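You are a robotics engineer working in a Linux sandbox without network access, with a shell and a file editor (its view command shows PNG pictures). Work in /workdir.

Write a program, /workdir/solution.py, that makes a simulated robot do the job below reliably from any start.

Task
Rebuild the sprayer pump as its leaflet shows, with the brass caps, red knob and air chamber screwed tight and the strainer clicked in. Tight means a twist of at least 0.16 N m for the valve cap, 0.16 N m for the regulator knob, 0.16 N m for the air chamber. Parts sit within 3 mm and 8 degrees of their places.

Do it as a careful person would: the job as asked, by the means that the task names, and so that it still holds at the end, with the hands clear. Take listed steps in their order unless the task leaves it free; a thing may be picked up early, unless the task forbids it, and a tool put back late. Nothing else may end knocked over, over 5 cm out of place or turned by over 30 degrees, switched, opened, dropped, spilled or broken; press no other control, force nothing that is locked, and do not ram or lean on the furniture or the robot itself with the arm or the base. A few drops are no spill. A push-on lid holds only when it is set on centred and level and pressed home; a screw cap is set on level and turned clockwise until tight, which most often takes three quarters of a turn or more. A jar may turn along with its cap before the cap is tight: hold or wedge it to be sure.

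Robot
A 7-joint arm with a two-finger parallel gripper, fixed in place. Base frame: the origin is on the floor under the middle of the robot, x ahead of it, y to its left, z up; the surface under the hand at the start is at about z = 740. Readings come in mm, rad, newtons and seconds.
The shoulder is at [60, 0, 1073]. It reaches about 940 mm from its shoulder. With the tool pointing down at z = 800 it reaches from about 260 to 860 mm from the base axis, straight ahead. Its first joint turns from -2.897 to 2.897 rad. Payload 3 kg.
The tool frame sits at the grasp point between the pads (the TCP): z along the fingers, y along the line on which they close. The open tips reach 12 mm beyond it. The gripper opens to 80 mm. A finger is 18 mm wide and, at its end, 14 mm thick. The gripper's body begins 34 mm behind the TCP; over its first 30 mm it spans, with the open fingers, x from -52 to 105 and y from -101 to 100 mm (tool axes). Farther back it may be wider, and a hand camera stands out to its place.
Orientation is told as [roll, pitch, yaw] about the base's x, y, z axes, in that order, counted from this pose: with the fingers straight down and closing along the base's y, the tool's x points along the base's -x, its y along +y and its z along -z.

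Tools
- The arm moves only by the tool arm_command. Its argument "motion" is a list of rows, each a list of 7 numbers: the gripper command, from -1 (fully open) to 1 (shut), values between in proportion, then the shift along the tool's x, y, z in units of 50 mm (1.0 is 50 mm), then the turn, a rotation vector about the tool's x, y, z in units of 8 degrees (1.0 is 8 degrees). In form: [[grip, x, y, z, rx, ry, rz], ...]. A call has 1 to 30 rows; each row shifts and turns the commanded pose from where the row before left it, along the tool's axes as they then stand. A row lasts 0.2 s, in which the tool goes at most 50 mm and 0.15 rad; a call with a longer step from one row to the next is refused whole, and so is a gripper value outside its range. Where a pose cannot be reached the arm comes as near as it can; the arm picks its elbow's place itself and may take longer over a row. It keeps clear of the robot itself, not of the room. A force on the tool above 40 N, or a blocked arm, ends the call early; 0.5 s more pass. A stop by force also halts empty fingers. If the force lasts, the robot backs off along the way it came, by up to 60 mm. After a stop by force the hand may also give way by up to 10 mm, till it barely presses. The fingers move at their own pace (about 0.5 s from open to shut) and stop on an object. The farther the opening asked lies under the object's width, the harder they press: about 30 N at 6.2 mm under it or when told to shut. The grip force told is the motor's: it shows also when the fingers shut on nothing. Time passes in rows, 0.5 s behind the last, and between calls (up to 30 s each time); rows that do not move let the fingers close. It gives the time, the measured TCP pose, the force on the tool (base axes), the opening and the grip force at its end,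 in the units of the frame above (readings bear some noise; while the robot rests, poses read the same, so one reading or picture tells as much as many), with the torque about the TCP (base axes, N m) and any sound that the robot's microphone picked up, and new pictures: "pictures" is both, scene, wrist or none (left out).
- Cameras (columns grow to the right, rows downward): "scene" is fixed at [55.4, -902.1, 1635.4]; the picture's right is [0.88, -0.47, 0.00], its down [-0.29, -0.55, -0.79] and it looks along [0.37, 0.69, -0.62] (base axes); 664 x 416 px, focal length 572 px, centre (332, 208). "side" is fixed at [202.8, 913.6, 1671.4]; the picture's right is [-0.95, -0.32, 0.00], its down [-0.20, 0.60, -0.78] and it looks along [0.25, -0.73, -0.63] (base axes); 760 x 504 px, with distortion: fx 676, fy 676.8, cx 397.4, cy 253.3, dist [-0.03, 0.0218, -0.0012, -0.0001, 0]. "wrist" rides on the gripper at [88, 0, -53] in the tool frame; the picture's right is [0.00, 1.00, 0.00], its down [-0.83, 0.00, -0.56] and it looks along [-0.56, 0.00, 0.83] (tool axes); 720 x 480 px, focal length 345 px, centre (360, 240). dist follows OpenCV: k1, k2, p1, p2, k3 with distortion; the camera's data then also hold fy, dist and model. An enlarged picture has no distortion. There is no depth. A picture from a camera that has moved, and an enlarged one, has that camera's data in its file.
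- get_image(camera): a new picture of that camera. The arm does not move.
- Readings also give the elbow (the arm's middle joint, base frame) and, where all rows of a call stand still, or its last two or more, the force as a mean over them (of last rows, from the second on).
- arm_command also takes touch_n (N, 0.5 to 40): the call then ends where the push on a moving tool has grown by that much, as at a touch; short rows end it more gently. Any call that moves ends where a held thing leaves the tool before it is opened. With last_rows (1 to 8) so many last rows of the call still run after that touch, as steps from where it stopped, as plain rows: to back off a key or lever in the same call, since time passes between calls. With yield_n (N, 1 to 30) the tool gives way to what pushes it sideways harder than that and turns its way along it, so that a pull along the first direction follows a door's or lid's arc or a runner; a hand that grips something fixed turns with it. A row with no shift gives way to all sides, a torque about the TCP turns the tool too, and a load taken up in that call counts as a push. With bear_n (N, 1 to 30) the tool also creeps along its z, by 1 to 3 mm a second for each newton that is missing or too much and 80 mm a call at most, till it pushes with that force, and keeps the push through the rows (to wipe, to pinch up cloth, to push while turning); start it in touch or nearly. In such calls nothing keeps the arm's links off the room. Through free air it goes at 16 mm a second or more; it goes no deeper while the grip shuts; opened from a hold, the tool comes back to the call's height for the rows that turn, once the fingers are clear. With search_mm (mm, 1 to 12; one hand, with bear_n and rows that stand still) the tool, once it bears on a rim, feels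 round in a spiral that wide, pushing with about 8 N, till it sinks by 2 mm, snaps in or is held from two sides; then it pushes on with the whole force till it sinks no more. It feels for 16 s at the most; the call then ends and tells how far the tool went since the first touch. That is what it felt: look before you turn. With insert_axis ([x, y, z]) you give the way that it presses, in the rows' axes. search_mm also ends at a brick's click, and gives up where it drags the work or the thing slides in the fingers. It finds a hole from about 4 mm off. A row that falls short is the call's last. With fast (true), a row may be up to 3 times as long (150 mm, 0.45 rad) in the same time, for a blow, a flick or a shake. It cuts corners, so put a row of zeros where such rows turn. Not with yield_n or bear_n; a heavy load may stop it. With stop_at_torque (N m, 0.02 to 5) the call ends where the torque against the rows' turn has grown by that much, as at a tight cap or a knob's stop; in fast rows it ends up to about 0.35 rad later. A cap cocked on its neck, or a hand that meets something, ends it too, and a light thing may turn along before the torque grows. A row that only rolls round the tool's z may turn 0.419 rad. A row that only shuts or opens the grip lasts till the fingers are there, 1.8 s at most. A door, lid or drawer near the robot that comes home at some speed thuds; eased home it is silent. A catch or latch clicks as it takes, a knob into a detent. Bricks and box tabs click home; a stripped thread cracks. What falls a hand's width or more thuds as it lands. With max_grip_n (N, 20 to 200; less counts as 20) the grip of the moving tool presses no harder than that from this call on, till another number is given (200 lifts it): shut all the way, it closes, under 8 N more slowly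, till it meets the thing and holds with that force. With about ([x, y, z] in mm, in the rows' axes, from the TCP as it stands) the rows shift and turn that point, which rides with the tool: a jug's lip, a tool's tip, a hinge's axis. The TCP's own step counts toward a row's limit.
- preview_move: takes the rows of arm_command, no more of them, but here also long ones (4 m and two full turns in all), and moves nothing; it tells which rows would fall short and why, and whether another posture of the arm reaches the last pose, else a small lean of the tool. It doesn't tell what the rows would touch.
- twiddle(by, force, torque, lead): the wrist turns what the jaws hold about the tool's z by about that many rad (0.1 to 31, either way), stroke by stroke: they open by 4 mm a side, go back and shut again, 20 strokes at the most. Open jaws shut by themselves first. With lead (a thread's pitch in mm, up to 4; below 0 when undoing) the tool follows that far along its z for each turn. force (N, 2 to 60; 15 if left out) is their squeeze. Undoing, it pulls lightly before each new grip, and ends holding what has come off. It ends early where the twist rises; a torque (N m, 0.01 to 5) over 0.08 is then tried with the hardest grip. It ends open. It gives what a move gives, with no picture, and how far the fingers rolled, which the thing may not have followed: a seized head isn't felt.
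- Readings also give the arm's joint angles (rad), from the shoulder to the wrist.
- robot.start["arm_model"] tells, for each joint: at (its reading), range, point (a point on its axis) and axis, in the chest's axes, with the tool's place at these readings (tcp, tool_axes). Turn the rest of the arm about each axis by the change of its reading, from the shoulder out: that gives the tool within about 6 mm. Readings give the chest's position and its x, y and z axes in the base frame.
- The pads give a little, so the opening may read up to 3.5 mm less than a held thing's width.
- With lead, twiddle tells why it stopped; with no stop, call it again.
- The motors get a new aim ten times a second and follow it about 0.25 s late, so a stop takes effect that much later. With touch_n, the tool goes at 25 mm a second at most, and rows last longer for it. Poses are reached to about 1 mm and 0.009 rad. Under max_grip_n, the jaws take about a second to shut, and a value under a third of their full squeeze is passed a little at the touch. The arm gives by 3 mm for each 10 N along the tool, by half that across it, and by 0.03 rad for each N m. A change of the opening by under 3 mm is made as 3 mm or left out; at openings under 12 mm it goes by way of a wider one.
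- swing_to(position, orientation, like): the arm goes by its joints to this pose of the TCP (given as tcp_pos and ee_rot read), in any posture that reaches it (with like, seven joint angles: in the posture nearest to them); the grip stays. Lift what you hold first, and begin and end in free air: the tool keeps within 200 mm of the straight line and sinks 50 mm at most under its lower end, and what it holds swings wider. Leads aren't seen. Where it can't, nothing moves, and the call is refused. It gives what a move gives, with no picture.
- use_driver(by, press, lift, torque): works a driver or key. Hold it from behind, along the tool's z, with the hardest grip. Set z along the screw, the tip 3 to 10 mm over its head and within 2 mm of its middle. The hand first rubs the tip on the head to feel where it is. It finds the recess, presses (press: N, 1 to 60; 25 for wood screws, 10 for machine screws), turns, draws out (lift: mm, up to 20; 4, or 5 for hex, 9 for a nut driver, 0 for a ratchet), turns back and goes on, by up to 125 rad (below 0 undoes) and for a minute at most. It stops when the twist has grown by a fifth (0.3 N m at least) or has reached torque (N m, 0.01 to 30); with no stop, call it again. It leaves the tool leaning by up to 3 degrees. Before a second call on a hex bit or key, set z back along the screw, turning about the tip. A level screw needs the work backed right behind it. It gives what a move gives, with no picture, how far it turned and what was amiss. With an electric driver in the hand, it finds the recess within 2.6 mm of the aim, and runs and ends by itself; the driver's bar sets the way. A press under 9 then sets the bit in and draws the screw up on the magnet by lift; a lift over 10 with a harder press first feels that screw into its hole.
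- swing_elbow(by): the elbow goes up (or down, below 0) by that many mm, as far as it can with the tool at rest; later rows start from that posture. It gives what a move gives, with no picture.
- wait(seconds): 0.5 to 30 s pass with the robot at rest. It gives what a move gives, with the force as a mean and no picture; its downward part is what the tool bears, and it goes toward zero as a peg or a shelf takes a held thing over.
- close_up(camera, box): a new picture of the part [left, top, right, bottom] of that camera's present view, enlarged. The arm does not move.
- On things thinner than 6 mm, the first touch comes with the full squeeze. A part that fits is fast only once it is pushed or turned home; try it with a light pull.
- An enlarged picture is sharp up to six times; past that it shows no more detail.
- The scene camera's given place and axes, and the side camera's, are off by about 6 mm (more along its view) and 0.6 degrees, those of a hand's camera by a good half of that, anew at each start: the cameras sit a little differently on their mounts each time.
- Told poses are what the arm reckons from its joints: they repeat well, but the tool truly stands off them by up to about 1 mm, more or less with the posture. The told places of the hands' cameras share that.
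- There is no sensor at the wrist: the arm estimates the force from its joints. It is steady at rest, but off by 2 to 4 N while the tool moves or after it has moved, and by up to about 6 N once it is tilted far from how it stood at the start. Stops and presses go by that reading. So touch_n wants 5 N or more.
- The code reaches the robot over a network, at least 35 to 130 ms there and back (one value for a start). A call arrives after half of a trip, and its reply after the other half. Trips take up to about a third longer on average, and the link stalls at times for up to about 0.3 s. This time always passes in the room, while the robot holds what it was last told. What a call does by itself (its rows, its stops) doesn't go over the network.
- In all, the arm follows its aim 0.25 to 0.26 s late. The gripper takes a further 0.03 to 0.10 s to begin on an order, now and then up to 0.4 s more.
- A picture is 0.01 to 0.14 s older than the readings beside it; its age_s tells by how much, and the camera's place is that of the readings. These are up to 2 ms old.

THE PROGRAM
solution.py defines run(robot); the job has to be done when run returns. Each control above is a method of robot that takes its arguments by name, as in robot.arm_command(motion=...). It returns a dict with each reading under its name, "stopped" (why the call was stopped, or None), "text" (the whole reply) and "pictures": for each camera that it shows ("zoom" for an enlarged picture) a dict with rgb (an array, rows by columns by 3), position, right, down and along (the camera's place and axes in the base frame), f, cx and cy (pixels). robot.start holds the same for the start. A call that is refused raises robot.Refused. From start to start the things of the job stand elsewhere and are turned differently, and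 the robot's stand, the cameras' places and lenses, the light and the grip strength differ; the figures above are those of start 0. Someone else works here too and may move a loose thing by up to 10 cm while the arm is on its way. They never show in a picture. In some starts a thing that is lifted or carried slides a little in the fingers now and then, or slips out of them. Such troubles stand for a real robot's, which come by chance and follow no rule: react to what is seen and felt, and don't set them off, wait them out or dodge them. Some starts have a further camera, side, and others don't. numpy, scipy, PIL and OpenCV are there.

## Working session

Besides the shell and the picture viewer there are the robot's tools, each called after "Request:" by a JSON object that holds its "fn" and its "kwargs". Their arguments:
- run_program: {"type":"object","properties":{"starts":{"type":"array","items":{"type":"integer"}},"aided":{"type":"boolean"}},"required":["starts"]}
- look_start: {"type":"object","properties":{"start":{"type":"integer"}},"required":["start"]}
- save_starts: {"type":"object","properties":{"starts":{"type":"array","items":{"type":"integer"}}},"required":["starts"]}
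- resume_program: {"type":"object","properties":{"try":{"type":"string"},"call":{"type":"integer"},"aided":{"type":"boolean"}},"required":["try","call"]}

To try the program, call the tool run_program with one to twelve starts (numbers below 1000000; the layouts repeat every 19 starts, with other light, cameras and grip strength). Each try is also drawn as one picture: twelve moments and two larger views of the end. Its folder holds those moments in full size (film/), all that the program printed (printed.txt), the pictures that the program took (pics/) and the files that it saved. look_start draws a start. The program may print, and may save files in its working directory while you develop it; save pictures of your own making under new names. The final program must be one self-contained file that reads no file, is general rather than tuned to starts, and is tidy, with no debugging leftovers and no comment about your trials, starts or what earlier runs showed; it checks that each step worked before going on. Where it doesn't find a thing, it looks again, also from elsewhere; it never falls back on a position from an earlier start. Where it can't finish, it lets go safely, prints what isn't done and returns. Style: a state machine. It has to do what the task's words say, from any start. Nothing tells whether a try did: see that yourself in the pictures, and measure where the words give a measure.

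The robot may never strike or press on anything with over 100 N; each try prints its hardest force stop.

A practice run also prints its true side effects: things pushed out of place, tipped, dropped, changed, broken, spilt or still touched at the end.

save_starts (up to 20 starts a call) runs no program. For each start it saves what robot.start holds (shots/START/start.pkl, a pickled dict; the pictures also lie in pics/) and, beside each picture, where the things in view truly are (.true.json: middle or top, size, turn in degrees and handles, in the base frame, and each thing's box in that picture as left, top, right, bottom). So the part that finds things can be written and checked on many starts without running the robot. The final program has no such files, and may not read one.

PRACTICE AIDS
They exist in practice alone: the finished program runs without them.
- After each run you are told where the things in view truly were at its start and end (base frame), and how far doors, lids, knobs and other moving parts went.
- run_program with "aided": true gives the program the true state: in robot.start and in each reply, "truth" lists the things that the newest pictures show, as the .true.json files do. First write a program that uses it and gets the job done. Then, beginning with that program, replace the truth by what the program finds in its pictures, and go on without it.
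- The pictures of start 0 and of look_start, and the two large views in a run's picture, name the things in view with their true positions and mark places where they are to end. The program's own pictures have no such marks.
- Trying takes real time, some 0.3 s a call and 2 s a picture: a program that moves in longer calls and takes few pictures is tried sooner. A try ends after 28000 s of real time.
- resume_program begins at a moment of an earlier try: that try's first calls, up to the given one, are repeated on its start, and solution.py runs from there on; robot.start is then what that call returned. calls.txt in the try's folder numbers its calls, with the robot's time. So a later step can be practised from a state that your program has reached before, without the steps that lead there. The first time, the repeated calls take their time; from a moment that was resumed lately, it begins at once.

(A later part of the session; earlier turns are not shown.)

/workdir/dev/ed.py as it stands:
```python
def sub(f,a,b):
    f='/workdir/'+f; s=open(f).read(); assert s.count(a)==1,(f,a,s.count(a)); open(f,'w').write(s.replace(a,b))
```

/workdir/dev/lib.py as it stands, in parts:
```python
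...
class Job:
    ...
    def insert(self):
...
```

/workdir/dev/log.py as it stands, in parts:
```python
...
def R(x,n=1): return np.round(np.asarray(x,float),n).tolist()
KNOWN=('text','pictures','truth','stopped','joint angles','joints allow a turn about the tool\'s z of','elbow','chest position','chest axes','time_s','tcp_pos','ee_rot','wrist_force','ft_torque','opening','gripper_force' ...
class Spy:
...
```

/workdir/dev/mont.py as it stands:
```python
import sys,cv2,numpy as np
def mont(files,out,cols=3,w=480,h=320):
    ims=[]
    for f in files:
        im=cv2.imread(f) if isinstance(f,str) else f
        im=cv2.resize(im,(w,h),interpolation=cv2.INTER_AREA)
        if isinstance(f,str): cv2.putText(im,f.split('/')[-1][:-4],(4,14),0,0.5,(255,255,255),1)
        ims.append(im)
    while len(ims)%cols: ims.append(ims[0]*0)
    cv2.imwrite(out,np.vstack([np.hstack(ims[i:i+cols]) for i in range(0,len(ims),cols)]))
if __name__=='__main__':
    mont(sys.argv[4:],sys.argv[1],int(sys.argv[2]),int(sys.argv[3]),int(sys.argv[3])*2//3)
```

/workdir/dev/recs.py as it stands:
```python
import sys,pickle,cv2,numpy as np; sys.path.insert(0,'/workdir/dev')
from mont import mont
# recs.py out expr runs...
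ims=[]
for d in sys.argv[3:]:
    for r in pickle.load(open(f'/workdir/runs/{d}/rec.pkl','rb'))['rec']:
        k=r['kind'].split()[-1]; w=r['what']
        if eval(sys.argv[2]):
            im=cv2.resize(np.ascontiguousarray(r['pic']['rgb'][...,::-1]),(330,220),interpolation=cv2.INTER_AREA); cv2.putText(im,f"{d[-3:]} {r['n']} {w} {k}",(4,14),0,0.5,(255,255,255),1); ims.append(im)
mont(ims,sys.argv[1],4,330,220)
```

Request:
{"fn": "run_program", "kwargs": {"starts": [1,2,6], "aided": true}}

```text
start 1: the program ran to its end; ended at 845 s after 453 calls; force stops 1, the hardest at 40 N; side effects: none; picture: runs/015_start1/film.png
truly, at the start (base frame, mm): valve seat middle [771.0, -71.0, 744.0], turned -114.0 degrees; valve ball middle [563.0, -47.0, 748.0], turned -172.0 degrees; valve seat middle [419.0, 44.0, 744.0], turned 174.0 degrees; valve ball middle [589.0, 7.0, 748.0], turned -68.0 degrees; valve seat middle [530.0, 81.0, 744.0], turned -44.0 degrees; valve ball middle [751.0, 95.0, 748.0], turned -59.0 degrees; valve seat middle [542.0, 6.0, 744.0], turned -37.0 degrees; valve ball middle [790.0, 38.0, 748.0], turned -165.0 degrees; valve cage middle [855.0, 155.0, 751.0], turned -94.0 degrees; valve cage middle [474.0, 114.0, 751.0], turned 44.0 degrees; valve cage middle [680.0, 287.0, 751.0], turned 35.0 degrees; regulator plunger middle [572.0, 182.0, 754.0], turned -167.0 degrees; regulator spring middle [505.0, 237.0, 751.0], turned 53.0 degrees; sealing ring middle [680.0, -285.0, 757.0], turned -90.0 degrees; valve cap middle [509.0, -466.0, 751.0], turned 65.0 degrees; valve cap middle [543.0, -124.0, 751.0], turned -45.0 degrees
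truly, at the end (base frame, mm): valve seat middle [771.0, -71.0, 744.0], turned -114.0 degrees; valve ball middle [630.0, -46.0, 776.0], turned -172.0 degrees; valve seat middle [630.0, -46.0, 766.0], turned 180.0 degrees; valve ball middle [701.0, -37.0, 791.0], turned -84.0 degrees; valve seat middle [698.0, -38.0, 773.0], turned -74.0 degrees; valve ball middle [751.0, 95.0, 748.0], turned -59.0 degrees; valve seat middle [542.0, 6.0, 744.0], turned -37.0 degrees; valve ball middle [790.0, 38.0, 748.0], turned -165.0 degrees; valve cage middle [855.0, 155.0, 751.0], turned -94.0 degrees; valve cage middle [630.0, -46.0, 782.0], turned 33.0 degrees; valve cage middle [680.0, 287.0, 751.0], turned 35.0 degrees; regulator plunger middle [660.0, -45.0, 775.0], turned 161.0 degrees; regulator spring middle [693.0, -41.0, 803.0], turned 27.0 degrees; sealing ring middle [698.0, -110.0, 777.0], turned -65.0 degrees; valve cap middle [509.0, -466.0, 751.0], turned 65.0 degrees; valve cap middle [630.0, -46.0, 786.0], turned -48.0 degrees

start 2: the program ran to its end; ended at 984 s after 514 calls; force stops 1, the hardest at 40 N; side effects: none; picture: runs/015_start2/film.png
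truly, at the start (base frame, mm): valve seat middle [721.0, 135.0, 744.0], turned 44.0 degrees; valve ball middle [674.0, 290.0, 748.0], turned -156.0 degrees; valve seat middle [446.0, 274.0, 744.0], turned 29.0 degrees; valve ball middle [596.0, 79.0, 748.0], turned -104.0 degrees; valve seat middle [784.0, -187.0, 744.0], turned 1.0 degrees; valve ball middle [789.0, 137.0, 748.0], turned -64.0 degrees; valve seat middle [781.0, 14.0, 744.0], turned -69.0 degrees; valve ball middle [510.0, -112.0, 748.0], turned -174.0 degrees; valve cage middle [794.0, 84.0, 751.0], turned -11.0 degrees; valve cage middle [523.0, 37.0, 751.0], turned -146.0 degrees; valve cage middle [750.0, 218.0, 751.0], turned -66.0 degrees; regulator plunger middle [469.0, -38.0, 754.0], turned -124.0 degrees; regulator spring middle [729.0, 342.0, 751.0], turned -114.0 degrees; sealing ring middle [680.0, -235.0, 757.0], turned -90.0 degrees; valve cap middle [539.0, -29.0, 751.0], turned -73.0 degrees; valve cap middle [578.0, -242.0, 751.0], turned 147.0 degrees
truly, at the end (base frame, mm): valve seat middle [630.0, 4.0, 766.0], turned 35.0 degrees; valve ball middle [630.0, 4.0, 776.0], turned -158.0 degrees; valve seat middle [446.0, 274.0, 744.0], turned 29.0 degrees; valve ball middle [596.0, 79.0, 748.0], turned -104.0 degrees; valve seat middle [698.0, 12.0, 773.0], turned 90.0 degrees; valve ball middle [789.0, 137.0, 748.0], turned -64.0 degrees; valve seat middle [781.0, 14.0, 744.0], turned -69.0 degrees; valve ball middle [701.0, 14.0, 791.0], turned 118.0 degrees; valve cage middle [630.0, 4.0, 782.0], turned 0.0 degrees; valve cage middle [523.0, 37.0, 751.0], turned -146.0 degrees; valve cage middle [750.0, 218.0, 751.0], turned -66.0 degrees; regulator plunger middle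 [620.0, 204.0, 749.0], turned 16.0 degrees; regulator spring middle [693.0, 10.0, 803.0], turned 177.0 degrees; sealing ring middle [698.0, -60.0, 777.0], turned -46.0 degrees; valve cap middle [630.0, 4.0, 786.0], turned -69.0 degrees; valve cap middle [578.0, -242.0, 751.0], turned 147.0 degrees
insert: the ring is not in the fingers
insert: the ring is not in the fingers

start 6: the program ran to its end; ended at 1191 s after 580 calls; force stops 0; side effects: none; picture: runs/015_start6/film.png
truly, at the start (base frame, mm): valve seat middle [466.0, -16.0, 744.0], turned 67.0 degrees; valve ball middle [607.0, 329.0, 748.0], turned -178.0 degrees; valve seat middle [773.0, 280.0, 744.0], turned -51.0 degrees; valve ball middle [527.0, 303.0, 748.0], turned -34.0 degrees; valve seat middle [708.0, 152.0, 744.0], turned -54.0 degrees; valve ball middle [820.0, 38.0, 748.0], turned 91.0 degrees; valve seat middle [497.0, 208.0, 744.0], turned 74.0 degrees; valve ball middle [800.0, -12.0, 748.0], turned 14.0 degrees; valve cage middle [526.0, -27.0, 751.0], turned -85.0 degrees; valve cage middle [787.0, 194.0, 751.0], turned 72.0 degrees; valve cage middle [630.0, 383.0, 751.0], turned 147.0 degrees; regulator plunger middle [746.0, -88.0, 754.0], turned 171.0 degrees; regulator spring middle [772.0, 89.0, 751.0], turned 73.0 degrees; sealing ring middle [680.0, -185.0, 757.0], turned -90.0 degrees; valve cap middle [740.0, -249.0, 751.0], turned -161.0 degrees; valve cap middle [691.0, -342.0, 751.0], turned 166.0 degrees
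truly, at the end (base frame, mm): valve seat middle [698.0, 62.0, 766.0], turned 60.0 degrees; valve ball middle [698.0, 62.0, 776.0], turned 157.0 degrees; valve seat middle [773.0, 280.0, 744.0], turned -51.0 degrees; valve ball middle [634.0, 58.0, 791.0], turned 100.0 degrees; valve seat middle [708.0, 152.0, 744.0], turned -54.0 degrees; valve ball middle [820.0, 38.0, 748.0], turned 91.0 degrees; valve seat middle [631.0, 54.0, 773.0], turned 128.0 degrees; valve ball middle [800.0, -12.0, 748.0], turned 14.0 degrees; valve cage middle [491.0, -27.0, 751.0], turned -113.0 degrees; valve cage middle [787.0, 194.0, 751.0], turned 72.0 degrees; valve cage middle [588.0, 30.0, 751.0], turned -57.0 degrees; regulator plunger middle [697.0, 63.0, 798.0], turned 167.0 degrees; regulator spring middle [696.0, 63.0, 805.0], turned 78.0 degrees; sealing ring middle [698.0, -10.0, 777.0], turned -55.0 degrees; valve cap middle [740.0, -249.0, 751.0], turned -161.0 degrees; valve cap middle [691.0, -342.0, 751.0], turned 166.0 degrees
insert: the ring is not in the fingers
```

```bash
cd /workdir; grep -v " pre \|^spoil" runs/015_start1/log.txt | cut -c1-230
```

```text
ringgrip 39.2
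72s #45 seat over o20.8 fit[-0.2,0.0] 1.00 sh0.92 co1.00 truth([0.9,-0.6,-0.7],0)
80s #52 seat in stuck False high 2.9 z802.4 o20.8 F[-3.0,0.0,6.0]
86s #57 seat check [1.0,1.0,1.0] truth([-0.4,-0.4,-0.2],0)
107s #75 seat over o21.1 fit[-0.0,-0.1] 1.00 sh0.79 co1.00 truth([0.5,-0.1,-0.1],0)
115s #82 seat in stuck False high 2.7 z810.2 o21.1 F[-2.0,1.0,7.0]
121s #87 seat check [0.47,0.31,0.0] truth([-0.4,-0.4,6.8],93)
137s #101 ball over o14.8 fit[0.0,0.0] 0.00 sh0.00 co0.70 truth([-0.2,-0.2,-0.1],0)
142s #105 ball in stuck False high -0.0 z799.5 o14.8 F[-0.0,0.0,1.0]
147s #110 ball check [1.0,1.0] truth([-0.4,-0.4,0.2],12)
168s #128 ball over o14.8 fit[-0.1,-0.1] 0.15 sh0.65 co0.93 truth([-0.1,-0.4,-0.3],0)
176s #135 ball in stuck False high 0.1 z807.6 o14.8 F[1.0,0.0,1.0]
181s #140 ball check [1.0,1.0] truth([-2.4,2.6,15.2],27)
204s #157 cage over o21.1 fit[0.0,-0.3] 0.95 sh0.17 co1.00 truth([0.7,0.4,-0.5],0)
213s #164 cage in stuck True high 14.1 z813.6 o21.1 F[0.0,-1.0,1.0]
  #165 arm_command stopped in row 3: the force on the tool passed its limit at 40 N (the readings are from after the stop); the c {'the tool went since the first touch': [-3.8,-1.4,-14.2],'stops so far': '1,the hardest at 40 N'}
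229s #165 cage felt high -0.4 off [-2.8 -1.2] z799.1 o20.8 F[-0.0,-1.0,8.0]
  #166 arm_command None {'stops so far': '1,the hardest at 40 N'}
  #167 arm_command None {'stops so far': '1,the hardest at 40 N'}
  #168 arm_command None {'stops so far': '1,the hardest at 40 N'}
  #169 arm_command None {'stops so far': '1,the hardest at 40 N'}
235s #169 cage touch True 0.5 z805.5 o0.0 F[-0.0,-0.0,-0.0]
  #170 arm_command None {'stops so far': '1,the hardest at 40 N'}
  #171 swing_to None {'stops so far': '1,the hardest at 40 N'}
  #172 arm_command None {'stops so far': '1,the hardest at 40 N'}
  #173 arm_command None {'stops so far': '1,the hardest at 40 N'}
  #176 arm_command None {'stops so far': '1,the hardest at 40 N'}
  #177 arm_command None {'stops so far': '1,the hardest at 40 N'}
  #179 arm_command None {'stops so far': '1,the hardest at 40 N'}
  #180 arm_command None {'stops so far': '1,the hardest at 40 N'}
  #181 arm_command None {'stops so far': '1,the hardest at 40 N'}
  #182 arm_command None {'stops so far': '1,the hardest at 40 N'}
  #183 arm_command None {'stops so far': '1,the hardest at 40 N'}
  #184 arm_command None {'stops so far': '1,the hardest at 40 N'}
254s #185 cap over o36.4 fit[-0.1,-0.3] 0.30 sh0.15 co1.00 truth([0.1,-0.1,-0.8],1)
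  #186 arm_command None {'stops so far': '1,the hardest at 40 N'}
  #187 arm_command None {'stops so far': '1,the hardest at 40 N'}
  #188 arm_command None {'stops so far': '1,the hardest at 40 N'}
  #189 arm_command None {'stops so far': '1,the hardest at 40 N'}
  #190 arm_command None {'stops so far': '1,the hardest at 40 N'}
  #191 arm_command None {'stops so far': '1,the hardest at 40 N'}
  #192 arm_command None {'stops so far': '1,the hardest at 40 N'}
264s #192 cap in stuck False high 0.0 z798.2 o36.4 F[0.0,-1.0,2.0]
  #193 twiddle None {'stops so far': '1,the hardest at 40 N','fingers rolled': 17.977,'strokes': 7}
327s #193 cap twiddle z793.9 o55.4 F[-1.0,0.0,-2.0]
  #194 twiddle the twist at the wrist rose to the torque asked for {'stops so far': '1,the hardest at 40 N','fingers rolled': 0.541,'strokes': 2}
348s #194 cap twiddle z794.3 o55.1 F[-1.0,-0.0,-2.0]
  #195 arm_command None {'stops so far': '1,the hardest at 40 N'}
  #196 arm_command None {'stops so far': '1,the hardest at 40 N'}
  #197 arm_command None {'stops so far': '1,the hardest at 40 N'}
  #198 arm_command None {'stops so far': '1,the hardest at 40 N'}
  #199 arm_command None {'stops so far': '1,the hardest at 40 N'}
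  #200 arm_command None {'stops so far': '1,the hardest at 40 N'}
  #201 arm_command None {'stops so far': '1,the hardest at 40 N'}
curve 36.1 23.7 -0.01 [(-0.001,0.23),(-0.015,0.24),(-0.024,0.26),(-0.04,0.28),(-0.05,0.31),(-0.054,0.64)]
  #202 arm_command None {'stops so far': '1,the hardest at 40 N'}
  #203 arm_command None {'stops so far': '1,the hardest at 40 N'}
  #204 swing_to None {'stops so far': '1,the hardest at 40 N'}
  #205 arm_command None {'stops so far': '1,the hardest at 40 N'}
  #206 arm_command None {'stops so far': '1,the hardest at 40 N'}
365s #206 cap touch True 1.2 z809.7 o0.0 F[-0.0,1.0,2.0]
  #207 arm_command None {'stops so far': '1,the hardest at 40 N'}
  #208 swing_to None {'stops so far': '1,the hardest at 40 N'}
  #209 arm_command None {'stops so far': '1,the hardest at 40 N'}
  #210 arm_command None {'stops so far': '1,the hardest at 40 N'}
  #213 arm_command None {'stops so far': '1,the hardest at 40 N'}
  #214 arm_command None {'stops so far': '1,the hardest at 40 N'}
  #216 arm_command None {'stops so far': '1,the hardest at 40 N'}
  #217 arm_command None {'stops so far': '1,the hardest at 40 N'}
  #218 arm_command None {'stops so far': '1,the hardest at 40 N'}
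  #219 arm_command None {'stops so far': '1,the hardest at 40 N'}
  #220 arm_command None {'stops so far': '1,the hardest at 40 N'}
  #221 arm_command None {'stops so far': '1,the hardest at 40 N'}
  #222 arm_command None {'stops so far': '1,the hardest at 40 N'}
  #223 arm_command None {'stops so far': '1,the hardest at 40 N'}
  #224 arm_command None {'stops so far': '1,the hardest at 40 N'}
  #225 arm_command None {'stops so far': '1,the hardest at 40 N'}
390s #226 plunger over o11.2 fit[0.0,-0.0] 0.35 sh0.47 co0.92 truth([1.1,0.2,-0.1],0)
  #227 arm_command None {'stops so far': '1,the hardest at 40 N'}
392s #227 plunger in stuck True high 15.5 z824.4 o11.2 F[0.0,0.0,1.0]
  #228 arm_command None {'the tool went since the first touch': [-4.4,2.1,-0.2],'stops so far': '1,the hardest at 40 N'}
409s #228 plunger felt high 15.2 off [-6.2  1. ] z824.1 o11.2 F[0.0,-0.0,7.0]
  #229 arm_command None {'stops so far': '1,the hardest at 40 N'}
  #230 arm_command None {'stops so far': '1,the hardest at 40 N'}
  #231 arm_command None {'stops so far': '1,the hardest at 40 N'}
  #232 arm_command None {'stops so far': '1,the hardest at 40 N'}
417s #232 plunger touch False -4.8 z819.5 o0.0 F[0.0,-1.0,1.0]
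  #233 arm_command None {'stops so far': '1,the hardest at 40 N'}
  #234 swing_to None {'stops so far': '1,the hardest at 40 N'}
  #235 arm_command None {'stops so far': '1,the hardest at 40 N'}
  #236 arm_command None {'stops so far': '1,the hardest at 40 N'}
  #239 arm_command None {'stops so far': '1,the hardest at 40 N'}
  #240 arm_command None {'stops so far': '1,the hardest at 40 N'}
  #242 arm_command None {'stops so far': '1,the hardest at 40 N'}
  #243 arm_command None {'stops so far': '1,the hardest at 40 N'}
  #244 arm_command None {'stops so far': '1,the hardest at 40 N'}
  #245 arm_command None {'stops so far': '1,the hardest at 40 N'}
  #246 arm_command None {'stops so far': '1,the hardest at 40 N'}
  #247 arm_command None {'stops so far': '1,the hardest at 40 N'}
  #248 arm_command None {'stops so far': '1,the hardest at 40 N'}
440s #249 spring over o20.0 fit[-0.9,-0.8] 0.90 sh0.50 co0.85 truth([0.0,-0.2,-0.6],0)
  #250 arm_command None {'stops so far': '1,the hardest at 40 N'}
  #251 arm_command None {'stops so far': '1,the hardest at 40 N'}
  #252 arm_command None {'stops so far': '1,the hardest at 40 N'}
  #253 arm_command None {'stops so far': '1,the hardest at 40 N'}
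  #254 arm_command None {'stops so far': '1,the hardest at 40 N'}
448s #254 spring in stuck False high 3.2 z817.1 o20.0 F[2.0,-2.0,6.0]
  #255 arm_command None {'stops so far': '1,the hardest at 40 N'}
  #256 arm_command None {'stops so far': '1,the hardest at 40 N'}
  #257 arm_command None {'stops so far': '1,the hardest at 40 N'}
  #258 arm_command None {'stops so far': '1,the hardest at 40 N'}
454s #258 spring touch True 2.1 z829.9 o0.0 F[0.0,-1.0,1.0]
  #259 arm_command None {'stops so far': '1,the hardest at 40 N'}
  #260 swing_to None {'stops so far': '1,the hardest at 40 N'}
  #261 arm_command None {'stops so far': '1,the hardest at 40 N'}
  #262 arm_command None {'stops so far': '1,the hardest at 40 N'}
  #263 swing_to None {'stops so far': '1,the hardest at 40 N'}
  #266 arm_command None {'stops so far': '1,the hardest at 40 N'}
  #267 arm_command None {'stops so far': '1,the hardest at 40 N'}
  #268 arm_command None {'stops so far': '1,the hardest at 40 N'}
  #270 arm_command None {'stops so far': '1,the hardest at 40 N'}
  #271 arm_command None {'stops so far': '1,the hardest at 40 N'}
  #272 arm_command None {'stops so far': '1,the hardest at 40 N'}
  #273 arm_command None {'stops so far': '1,the hardest at 40 N'}
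  #274 arm_command None {'stops so far': '1,the hardest at 40 N'}
  #275 arm_command None {'stops so far': '1,the hardest at 40 N'}
488s #276 knob over o37.7 fit[-0.5,-0.2] 1.00 sh0.38 co1.00 truthNone
  #277 arm_command None {'stops so far': '1,the hardest at 40 N'}
  #278 arm_command None {'stops so far': '1,the hardest at 40 N'}
  #279 arm_command None {'stops so far': '1,the hardest at 40 N'}
  #280 arm_command None {'stops so far': '1,the hardest at 40 N'}
  #281 arm_command None {'stops so far': '1,the hardest at 40 N'}
  #282 arm_command None {'stops so far': '1,the hardest at 40 N'}
  #283 arm_command None {'stops so far': '1,the hardest at 40 N'}
497s #283 knob in stuck True high 23.1 z838.9 o37.7 F[1.0,0.0,2.0]
  #284 arm_command stopped in row 3: it sank and bears again,or is held from two sides; the commanded pose is now the measured o {'the tool went since the first touch': [4.0,1.3,-16.1],'stops so far': '1,the hardest at 40 N'}
502s #284 knob felt high 6.8 off [4.9 1.8] z822.6 o37.7 F[1.0,0.0,7.0]
  #285 twiddle the grip shut on nothing {'stops so far': '1,the hardest at 40 N','fingers rolled': 2.618,'strokes': 2}
521s #285 knob twiddle z828.1 o0.0 F[1.0,1.0,1.0]
  #286 arm_command None {'stops so far': '1,the hardest at 40 N'}
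  #287 arm_command None {'stops so far': '1,the hardest at 40 N'}
  #288 arm_command None {'stops so far': '1,the hardest at 40 N'}
  #289 arm_command None {'stops so far': '1,the hardest at 40 N'}
  #290 arm_command None {'stops so far': '1,the hardest at 40 N'}
  #291 arm_command None {'stops so far': '1,the hardest at 40 N'}
  #292 arm_command None {'stops so far': '1,the hardest at 40 N'}
  #293 arm_command None {'stops so far': '1,the hardest at 40 N'}
  #294 arm_command None {'stops so far': '1,the hardest at 40 N'}
  #295 arm_command None {'stops so far': '1,the hardest at 40 N'}
curve 0.0 18.6 0.08 [(-0.015,-0.06),(-0.024,-0.07),(-0.038,-0.09),(-0.052,-0.15),(-0.061,-0.13),(-0.075,-0.08),(-0.084,-0.04),(-0.099,-0.11),(-0.107,-0.16)]
  #296 arm_command None {'stops so far': '1,the hardest at 40 N'}
  #297 arm_command None {'stops so far': '1,the hardest at 40 N'}
  #298 swing_to None {'stops so far': '1,the hardest at 40 N'}
  #299 arm_command None {'stops so far': '1,the hardest at 40 N'}
  #300 arm_command None {'stops so far': '1,the hardest at 40 N'}
542s #300 knob touch True 7.0 z840.5 o0.0 F[0.0,-0.0,3.0]
  #301 arm_command None {'stops so far': '1,the hardest at 40 N'}
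  #302 swing_to None {'stops so far': '1,the hardest at 40 N'}
  #303 arm_command None {'stops so far': '1,the hardest at 40 N'}
  #304 swing_to None {'stops so far': '1,the hardest at 40 N'}
  #307 arm_command None {'stops so far': '1,the hardest at 40 N'}
  #308 arm_command None {'stops so far': '1,the hardest at 40 N'}
  #310 arm_command None {'stops so far': '1,the hardest at 40 N'}
  #311 arm_command None {'stops so far': '1,the hardest at 40 N'}
  #312 arm_command None {'stops so far': '1,the hardest at 40 N'}
  #313 arm_command None {'stops so far': '1,the hardest at 40 N'}
  #314 arm_command None {'stops so far': '1,the hardest at 40 N'}
  #315 arm_command None {'stops so far': '1,the hardest at 40 N'}
  #316 arm_command None {'stops so far': '1,the hardest at 40 N'}
  #317 arm_command None {'stops so far': '1,the hardest at 40 N'}
  #318 arm_command None {'stops so far': '1,the hardest at 40 N'}
  #319 arm_command None {'stops so far': '1,the hardest at 40 N'}
  #320 arm_command None {'stops so far': '1,the hardest at 40 N'}
575s #321 strainer down o29.1 fit[-0.3,0.1] 0.77 sh0.49 co0.92 truthNone
  #322 arm_command None {'stops so far': '1,the hardest at 40 N'}
  #323 arm_command None {'stops so far': '1,the hardest at 40 N'}
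  #324 arm_command None {'stops so far': '1,the hardest at 40 N'}
  #325 arm_command None {'stops so far': '1,the hardest at 40 N'}
  #326 arm_command None {'stops so far': '1,the hardest at 40 N'}
  #329 arm_command None {'stops so far': '1,the hardest at 40 N'}
  #330 arm_command None {'stops so far': '1,the hardest at 40 N'}
  #332 arm_command None {'stops so far': '1,the hardest at 40 N'}
  #333 arm_command None {'stops so far': '1,the hardest at 40 N'}
  #334 arm_command None {'stops so far': '1,the hardest at 40 N'}
  #335 arm_command None {'stops so far': '1,the hardest at 40 N'}
  #336 arm_command None {'stops so far': '1,the hardest at 40 N'}
  #337 arm_command None {'stops so far': '1,the hardest at 40 N'}
  #338 arm_command None {'stops so far': '1,the hardest at 40 N'}
  #339 arm_command None {'stops so far': '1,the hardest at 40 N'}
599s #340 strainer over o13.0 fit[-0.4,-0.4] 0.47 sh0.61 co0.89 truthNone
  #341 arm_command None {'stops so far': '1,the hardest at 40 N'}
  #342 arm_command None {'stops so far': '1,the hardest at 40 N'}
  #343 arm_command None {'stops so far': '1,the hardest at 40 N'}
  #344 arm_command None {'stops so far': '1,the hardest at 40 N'}
  #345 arm_command None {'stops so far': '1,the hardest at 40 N'}
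  #346 arm_command None {'stops so far': '1,the hardest at 40 N'}
  #347 arm_command None {'stops so far': '1,the hardest at 40 N'}
608s #347 strainer in stuck True high 17.8 z828.6 o13.0 F[1.0,-2.0,2.0]
  #348 arm_command stopped in row 3: it sank and bears again,or is held from two sides; the commanded pose is now the measured o {'the tool went since the first touch': [1.1,-1.2,-18.1],'stops so far': '1,the hardest at 40 N'}
613s #348 strainer felt high 0.0 off [ 2.4 -1.8] z810.8 o13.0 F[0.0,-2.0,6.0]
  #349 arm_command None {'stops so far': '1,the hardest at 40 N'}
  #350 arm_command None {'stops so far': '1,the hardest at 40 N'}
  #351 arm_command None {'stops so far': '1,the hardest at 40 N'}
  #352 arm_command None {'stops so far': '1,the hardest at 40 N'}
  #353 arm_command None {'stops so far': '1,the hardest at 40 N'}
  #354 arm_command None {'stops so far': '1,the hardest at 40 N'}
  #355 arm_command None {'heard': 'snap','stops so far': '1,the hardest at 40 N'}
622s #355 strainer pressed snap z809.5 o13.0 F[-6.0,2.0,18.0]
  #356 arm_command None {'stops so far': '1,the hardest at 40 N'}
  #357 arm_command None {'stops so far': '1,the hardest at 40 N'}
  #358 arm_command None {'stops so far': '1,the hardest at 40 N'}
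  #359 arm_command None {'stops so far': '1,the hardest at 40 N'}
  #360 arm_command None {'stops so far': '1,the hardest at 40 N'}
629s #360 strainer touch True 2.5 z830.6 o0.0 F[1.0,0.0,0.0]
  #361 arm_command None {'stops so far': '1,the hardest at 40 N'}
  #362 swing_to None {'stops so far': '1,the hardest at 40 N'}
  #363 arm_command None {'stops so far': '1,the hardest at 40 N'}
  #364 arm_command None {'stops so far': '1,the hardest at 40 N'}
  #367 arm_command None {'stops so far': '1,the hardest at 40 N'}
  #368 arm_command None {'stops so far': '1,the hardest at 40 N'}
  #370 arm_command None {'stops so far': '1,the hardest at 40 N'}
  #371 arm_command None {'stops so far': '1,the hardest at 40 N'}
  #372 arm_command None {'stops so far': '1,the hardest at 40 N'}
  #373 arm_command None {'stops so far': '1,the hardest at 40 N'}
  #374 arm_command None {'stops so far': '1,the hardest at 40 N'}
  #375 arm_command None {'stops so far': '1,the hardest at 40 N'}
  #376 arm_command None {'stops so far': '1,the hardest at 40 N'}
  #377 arm_command None {'stops so far': '1,the hardest at 40 N'}
651s #378 ring over o39.8 fit[-0.1,-0.3] 1.00 sh0.46 co0.79 truth([1.1,-0.2,-0.7],0)
  #380 arm_command None {'stops so far': '1,the hardest at 40 N'}
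  #381 arm_command None {'stops so far': '1,the hardest at 40 N'}
  #382 arm_command None {'stops so far': '1,the hardest at 40 N'}
  #383 arm_command None {'stops so far': '1,the hardest at 40 N'}
656s #383 ring in stuck False high -0.6 z787.7 o39.8 F[-0.0,-1.0,2.0]
  #384 arm_command None {'stops so far': '1,the hardest at 40 N'}
  #385 arm_command None {'stops so far': '1,the hardest at 40 N'}
  #386 arm_command None {'stops so far': '1,the hardest at 40 N'}
  #387 arm_command None {'stops so far': '1,the hardest at 40 N'}
663s #388 ring check [0.62,1.0] truth([-0.4,-0.4,-0.5],0)
  #389 arm_command None {'stops so far': '1,the hardest at 40 N'}
  #390 arm_command None {'stops so far': '1,the hardest at 40 N'}
  #393 arm_command None {'stops so far': '1,the hardest at 40 N'}
  #394 arm_command None {'stops so far': '1,the hardest at 40 N'}
  #396 arm_command None {'stops so far': '1,the hardest at 40 N'}
  #397 arm_command None {'stops so far': '1,the hardest at 40 N'}
  #398 arm_command None {'stops so far': '1,the hardest at 40 N'}
  #399 arm_command None {'stops so far': '1,the hardest at 40 N'}
  #400 arm_command None {'stops so far': '1,the hardest at 40 N'}
  #401 arm_command None {'stops so far': '1,the hardest at 40 N'}
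  #402 arm_command None {'stops so far': '1,the hardest at 40 N'}
  #403 arm_command None {'stops so far': '1,the hardest at 40 N'}
687s #404 chamber down o43.4 fit[-0.3,0.1] 0.88 sh0.84 co0.78 truthNone
  #405 arm_command None {'stops so far': '1,the hardest at 40 N'}
  #406 arm_command None {'stops so far': '1,the hardest at 40 N'}
  #407 arm_command None {'stops so far': '1,the hardest at 40 N'}
  #408 arm_command None {'stops so far': '1,the hardest at 40 N'}
  #409 arm_command None {'stops so far': '1,the hardest at 40 N'}
  #412 arm_command None {'stops so far': '1,the hardest at 40 N'}
  #413 arm_command None {'stops so far': '1,the hardest at 40 N'}
  #415 arm_command None {'stops so far': '1,the hardest at 40 N'}
  #416 arm_command None {'stops so far': '1,the hardest at 40 N'}
  #417 arm_command None {'stops so far': '1,the hardest at 40 N'}
  #418 arm_command None {'stops so far': '1,the hardest at 40 N'}
  #419 arm_command None {'stops so far': '1,the hardest at 40 N'}
  #420 arm_command None {'stops so far': '1,the hardest at 40 N'}
  #421 arm_command None {'stops so far': '1,the hardest at 40 N'}
  #422 arm_command None {'stops so far': '1,the hardest at 40 N'}
  #423 arm_command None {'stops so far': '1,the hardest at 40 N'}
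  #424 arm_command None {'stops so far': '1,the hardest at 40 N'}
715s #425 chamber over o43.7 fit[-0.3,0.0] 0.96 sh0.23 co0.81 truthNone
  #426 arm_command None {'stops so far': '1,the hardest at 40 N'}
  #427 arm_command None {'stops so far': '1,the hardest at 40 N'}
  #428 arm_command None {'stops so far': '1,the hardest at 40 N'}
  #429 arm_command None {'stops so far': '1,the hardest at 40 N'}
  #430 arm_command None {'stops so far': '1,the hardest at 40 N'}
  #431 arm_command None {'stops so far': '1,the hardest at 40 N'}
  #432 arm_command None {'stops so far': '1,the hardest at 40 N'}
724s #432 chamber in stuck True high 2.4 z836.4 o43.7 F[-1.0,-1.0,2.0]
  #433 arm_command stopped in row 3: it sank and bears again,or is held from two sides; the commanded pose is now the measured o {'the tool went since the first touch': [-1.9,-0.9,-3.5],'stops so far': '1,the hardest at 40 N'}
732s #433 chamber felt high -1.1 off [-1.2  0. ] z832.9 o43.2 F[-1.0,-1.0,7.0]
  #434 twiddle None {'stops so far': '1,the hardest at 40 N','fingers rolled': 17.802,'strokes': 7}
796s #434 chamber twiddle z829.1 o65.3 F[1.0,-2.0,-1.0]
  #435 twiddle the twist at the wrist rose to the torque asked for {'stops so far': '1,the hardest at 40 N','fingers rolled': 2.356,'strokes': 3}
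821s #435 chamber twiddle z828.6 o65.8 F[2.0,-0.0,1.0]
  #436 arm_command None {'stops so far': '1,the hardest at 40 N'}
  #437 arm_command None {'stops so far': '1,the hardest at 40 N'}
  #438 arm_command None {'stops so far': '1,the hardest at 40 N'}
  #439 arm_command None {'stops so far': '1,the hardest at 40 N'}
  #440 arm_command None {'stops so far': '1,the hardest at 40 N'}
  #441 arm_command None {'stops so far': '1,the hardest at 40 N'}
  #442 arm_command None {'stops so far': '1,the hardest at 40 N'}
  #443 arm_command None {'stops so far': '1,the hardest at 40 N'}
  #444 arm_command None {'stops so far': '1,the hardest at 40 N'}
curve 43.9 23.8 0.16 [(-0.002,0.25),(-0.011,0.24),(-0.025,0.2),(-0.04,0.2),(-0.049,0.16),(-0.063,0.22),(-0.065,0.41),(-0.071,0.73)]
  #445 arm_command None {'stops so far': '1,the hardest at 40 N'}
  #446 arm_command None {'stops so far': '1,the hardest at 40 N'}
  #447 swing_to None {'stops so far': '1,the hardest at 40 N'}
  #448 arm_command None {'stops so far': '1,the hardest at 40 N'}
  #449 arm_command None {'stops so far': '1,the hardest at 40 N'}
840s #449 chamber touch True 1.6 z866.2 o0.0 F[-0.0,-1.0,2.0]
  #450 arm_command None {'stops so far': '1,the hardest at 40 N'}
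  #451 swing_to None {'stops so far': '1,the hardest at 40 N'}
  #452 arm_command None {'stops so far': '1,the hardest at 40 N'}
  #453 arm_command None {'stops so far': '1,the hardest at 40 N'}
END 0
```

```bash
cd /workdir && python - <<'E'
import sys; sys.path.insert(0,'dev')
from ed import sub
sub('dev/log.py',"'mean force')","'mean force','stops so far')")
E
for s in 2 6; do grep -v "stops so far': '1,the hardest at 40 N'}$" runs/015_start$s/log.txt | grep "ring\|curve\|felt\|touch \|check\|pressed\|!!" | grep -v " over\| pre " | cut -c1-150; echo; done; grep -h "ring over" runs/015_start[26]/log.txt | grep -v spring
```

```text
ringgrip 38.0
92s #54 seat check [1.0,1.0,0.06] truth([0.3,0.2,18.6],45)
140s #86 seat check [0.59,0.44,0.0] truth([0.3,0.2,26.6],87)
192s #104 ball felt high -1.5 off [-5.5 -1.4] z799.2 o14.4 F[1.0,-2.0,7.0]
199s #110 ball check [1.0,1.0] truth([-3.7,0.2,9.0],16)
236s #129 ball felt high -1.6 off [-4.3  5.2] z807.1 o14.7 F[2.0,-2.0,8.0]
241s #134 ball check [1.0,1.0] truth([-0.7,1.2,14.0],55)
287s #156 cage felt high 9.8 off [-0.9  0.2] z810.5 o20.8 F[4.0,-0.0,7.0]
293s #160 cage touch True 11.9 z818.1 o0.0 F[0.0,-3.0,0.0]
332s #189 cap felt high -0.3 off [3.3 0.8] z798.2 o35.8 F[3.0,-2.0,7.0]
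curve 35.8 29.8 -0.01 [(-0.001,0.27),(-0.01,0.27),(-0.026,0.31),(-0.034,0.32),(-0.053,0.28),(-0.062,0.29),(-0.071,0.31),(-0.089,0.21),(-0.097,0.23)]
440s #206 cap touch True 0.0 z809.7 o0.0 F[3.0,-2.0,0.0]
478s #224 plunger felt high 15.5 off [-6.2  3.1] z825.9 o11.2 F[2.0,-2.0,7.0]
486s #228 plunger touch False -4.4 z821.1 o0.0 F[2.0,-1.0,1.0]
535s #257 spring in stuck False high 0.7 z815.4 o19.8 F[2.0,-3.0,0.0]
541s #261 spring touch True 0.7 z829.7 o0.0 F[2.0,-2.0,2.0]
577s #286 knob felt high 6.9 off [4.3 4.1] z823.3 o36.8 F[4.0,-0.0,7.0]
curve 0.0 23.5 0.2 [(-0.009,-0.03),(-0.023,-0.05),(-0.031,-0.06),(-0.047,-0.07),(-0.056,-0.07),(-0.073,-0.07),(-0.082,-0.08),(-0.096,-0.12),(-0.105,-0
617s #302 knob touch True 6.3 z841.0 o0.0 F[3.0,-2.0,-1.0]
682s #347 strainer felt high -0.2 off [-2.1  1.9] z810.7 o12.5 F[0.0,-2.0,6.0]
692s #355 strainer pressed snap z809.3 o12.5 F[-10.0,0.0,25.0]
699s #360 strainer touch True 1.2 z830.5 o0.0 F[2.0,-2.0,1.0]
!! 378 insert: the ring is not in the fingers
!! 405 insert: the ring is not in the fingers
799s #442 ring in stuck False high -0.6 z789.2 o38.7 F[2.0,-2.0,1.0]
806s #447 ring check [0.59,1.0] truth([0.2,0.2,-1.7],0)
curve 44.2 29.7 -0.01 [(0.0,0.26),(-0.014,0.33),(-0.03,0.37),(-0.039,0.39),(-0.053,0.43),(-0.063,0.43),(-0.079,0.41),(-0.088,0.41),(-0.101,0.38)]
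979s #510 chamber touch True 0.3 z866.0 o0.0 F[2.0,-3.0,-1.0]

ringgrip 39.2
126s #81 seat check [0.56,0.41,0.0] truth([-0.5,1.0,6.7],81)
162s #112 seat check [1.0,0.97,0.97] truth([-0.6,1.2,-0.3],0)
199s #142 ball check [0.69,0.81] truth([-5.5,-2.0,15.1],47)
231s #167 ball check [0.97,1.0] truth([-0.6,1.2,0.1],13)
290s #195 cage felt high 7.6 off [6.4 3.1] z807.2 o21.0 F[1.0,2.0,9.0]
295s #199 cage touch True 13.7 z818.8 o0.0 F[-1.0,0.0,3.0]
339s #224 cap felt high 3.7 off [ 1.  -2.1] z801.6 o36.5 F[-2.0,0.0,9.0]
curve 35.8 26.8 -0.05 [(-0.009,0.04),(-0.018,0.03),(-0.033,-0.07),(-0.042,0.01),(-0.06,0.01),(-0.068,0.0),(-0.076,-0.09),(-0.091,-0.14),(-0.107,-0.08)
482s #241 cap touch True 14.2 z822.8 o0.0 F[1.0,1.0,2.0]
535s #266 plunger felt high -1.0 off [-2.9  0.3] z808.0 o11.3 F[-2.0,-0.0,10.0]
541s #270 plunger touch True 1.8 z826.2 o0.0 F[-1.0,0.0,3.0]
587s #299 spring in stuck False high 0.4 z815.4 o19.9 F[-1.0,0.0,0.0]
593s #303 spring touch True 0.6 z828.5 o0.0 F[0.0,1.0,3.0]
curve 37.4 26.8 -0.01 [(-0.002,0.2),(-0.01,0.31),(-0.028,0.34),(-0.038,0.42),(-0.047,0.37),(-0.063,0.32),(-0.071,0.39),(-0.087,0.35),(-0.096,0.29)]
768s #345 knob touch True 1.0 z834.6 o0.0 F[-1.0,0.0,1.0]
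835s #391 strainer felt high -0.1 off [-3.  -0.1] z811.0 o12.8 F[-1.0,0.0,7.0]
842s #397 strainer pressed snap z809.8 o12.8 F[-10.0,2.0,18.0]
849s #402 strainer touch True 2.6 z830.8 o0.0 F[-1.0,-0.0,3.0]
!! 420 insert: the ring is not in the fingers
976s #491 ring in stuck False high -0.7 z787.9 o39.9 F[-1.0,1.0,1.0]
982s #496 ring check [0.53,1.0] truth([-0.3,1.2,-0.6],0)
curve 43.2 26.8 -0.03 [(-0.001,0.26),(-0.017,0.33),(-0.026,0.34),(-0.041,0.36),(-0.05,0.42),(-0.066,0.45),(-0.075,0.4),(-0.09,0.44),(-0.101,0.39)]
1187s #576 chamber touch True 1.4 z866.1 o0.0 F[1.0,0.0,1.0]

719s #377 ring over o37.8 fit[0.1,0.1] 0.00 sh0.44 co0.15 truthNone
754s #404 ring over o37.8 fit[0.1,0.1] 0.03 sh0.46 co0.21 truthNone
791s #434 ring over o38.1 fit[-0.3,-0.3] 1.00 sh0.46 co0.88 truth([-0.3,-0.1,-0.0],0)
869s #419 ring over o40.1 fit[0.0,0.0] 0.00 sh0.46 co0.08 truthNone
968s #483 ring over o39.6 fit[-0.3,-0.2] 0.90 sh0.35 co0.83 truth([-0.7,0.8,-0.9],0)
```

```bash
cd /workdir && python dev/recs.py pics/a.png "(k in('ring',) and w in ('check','over')) or (k=='seat' and w=='check' and d[-1]!='6')" 015_start1 015_start2 015_start6
```

```text
(no output)
```

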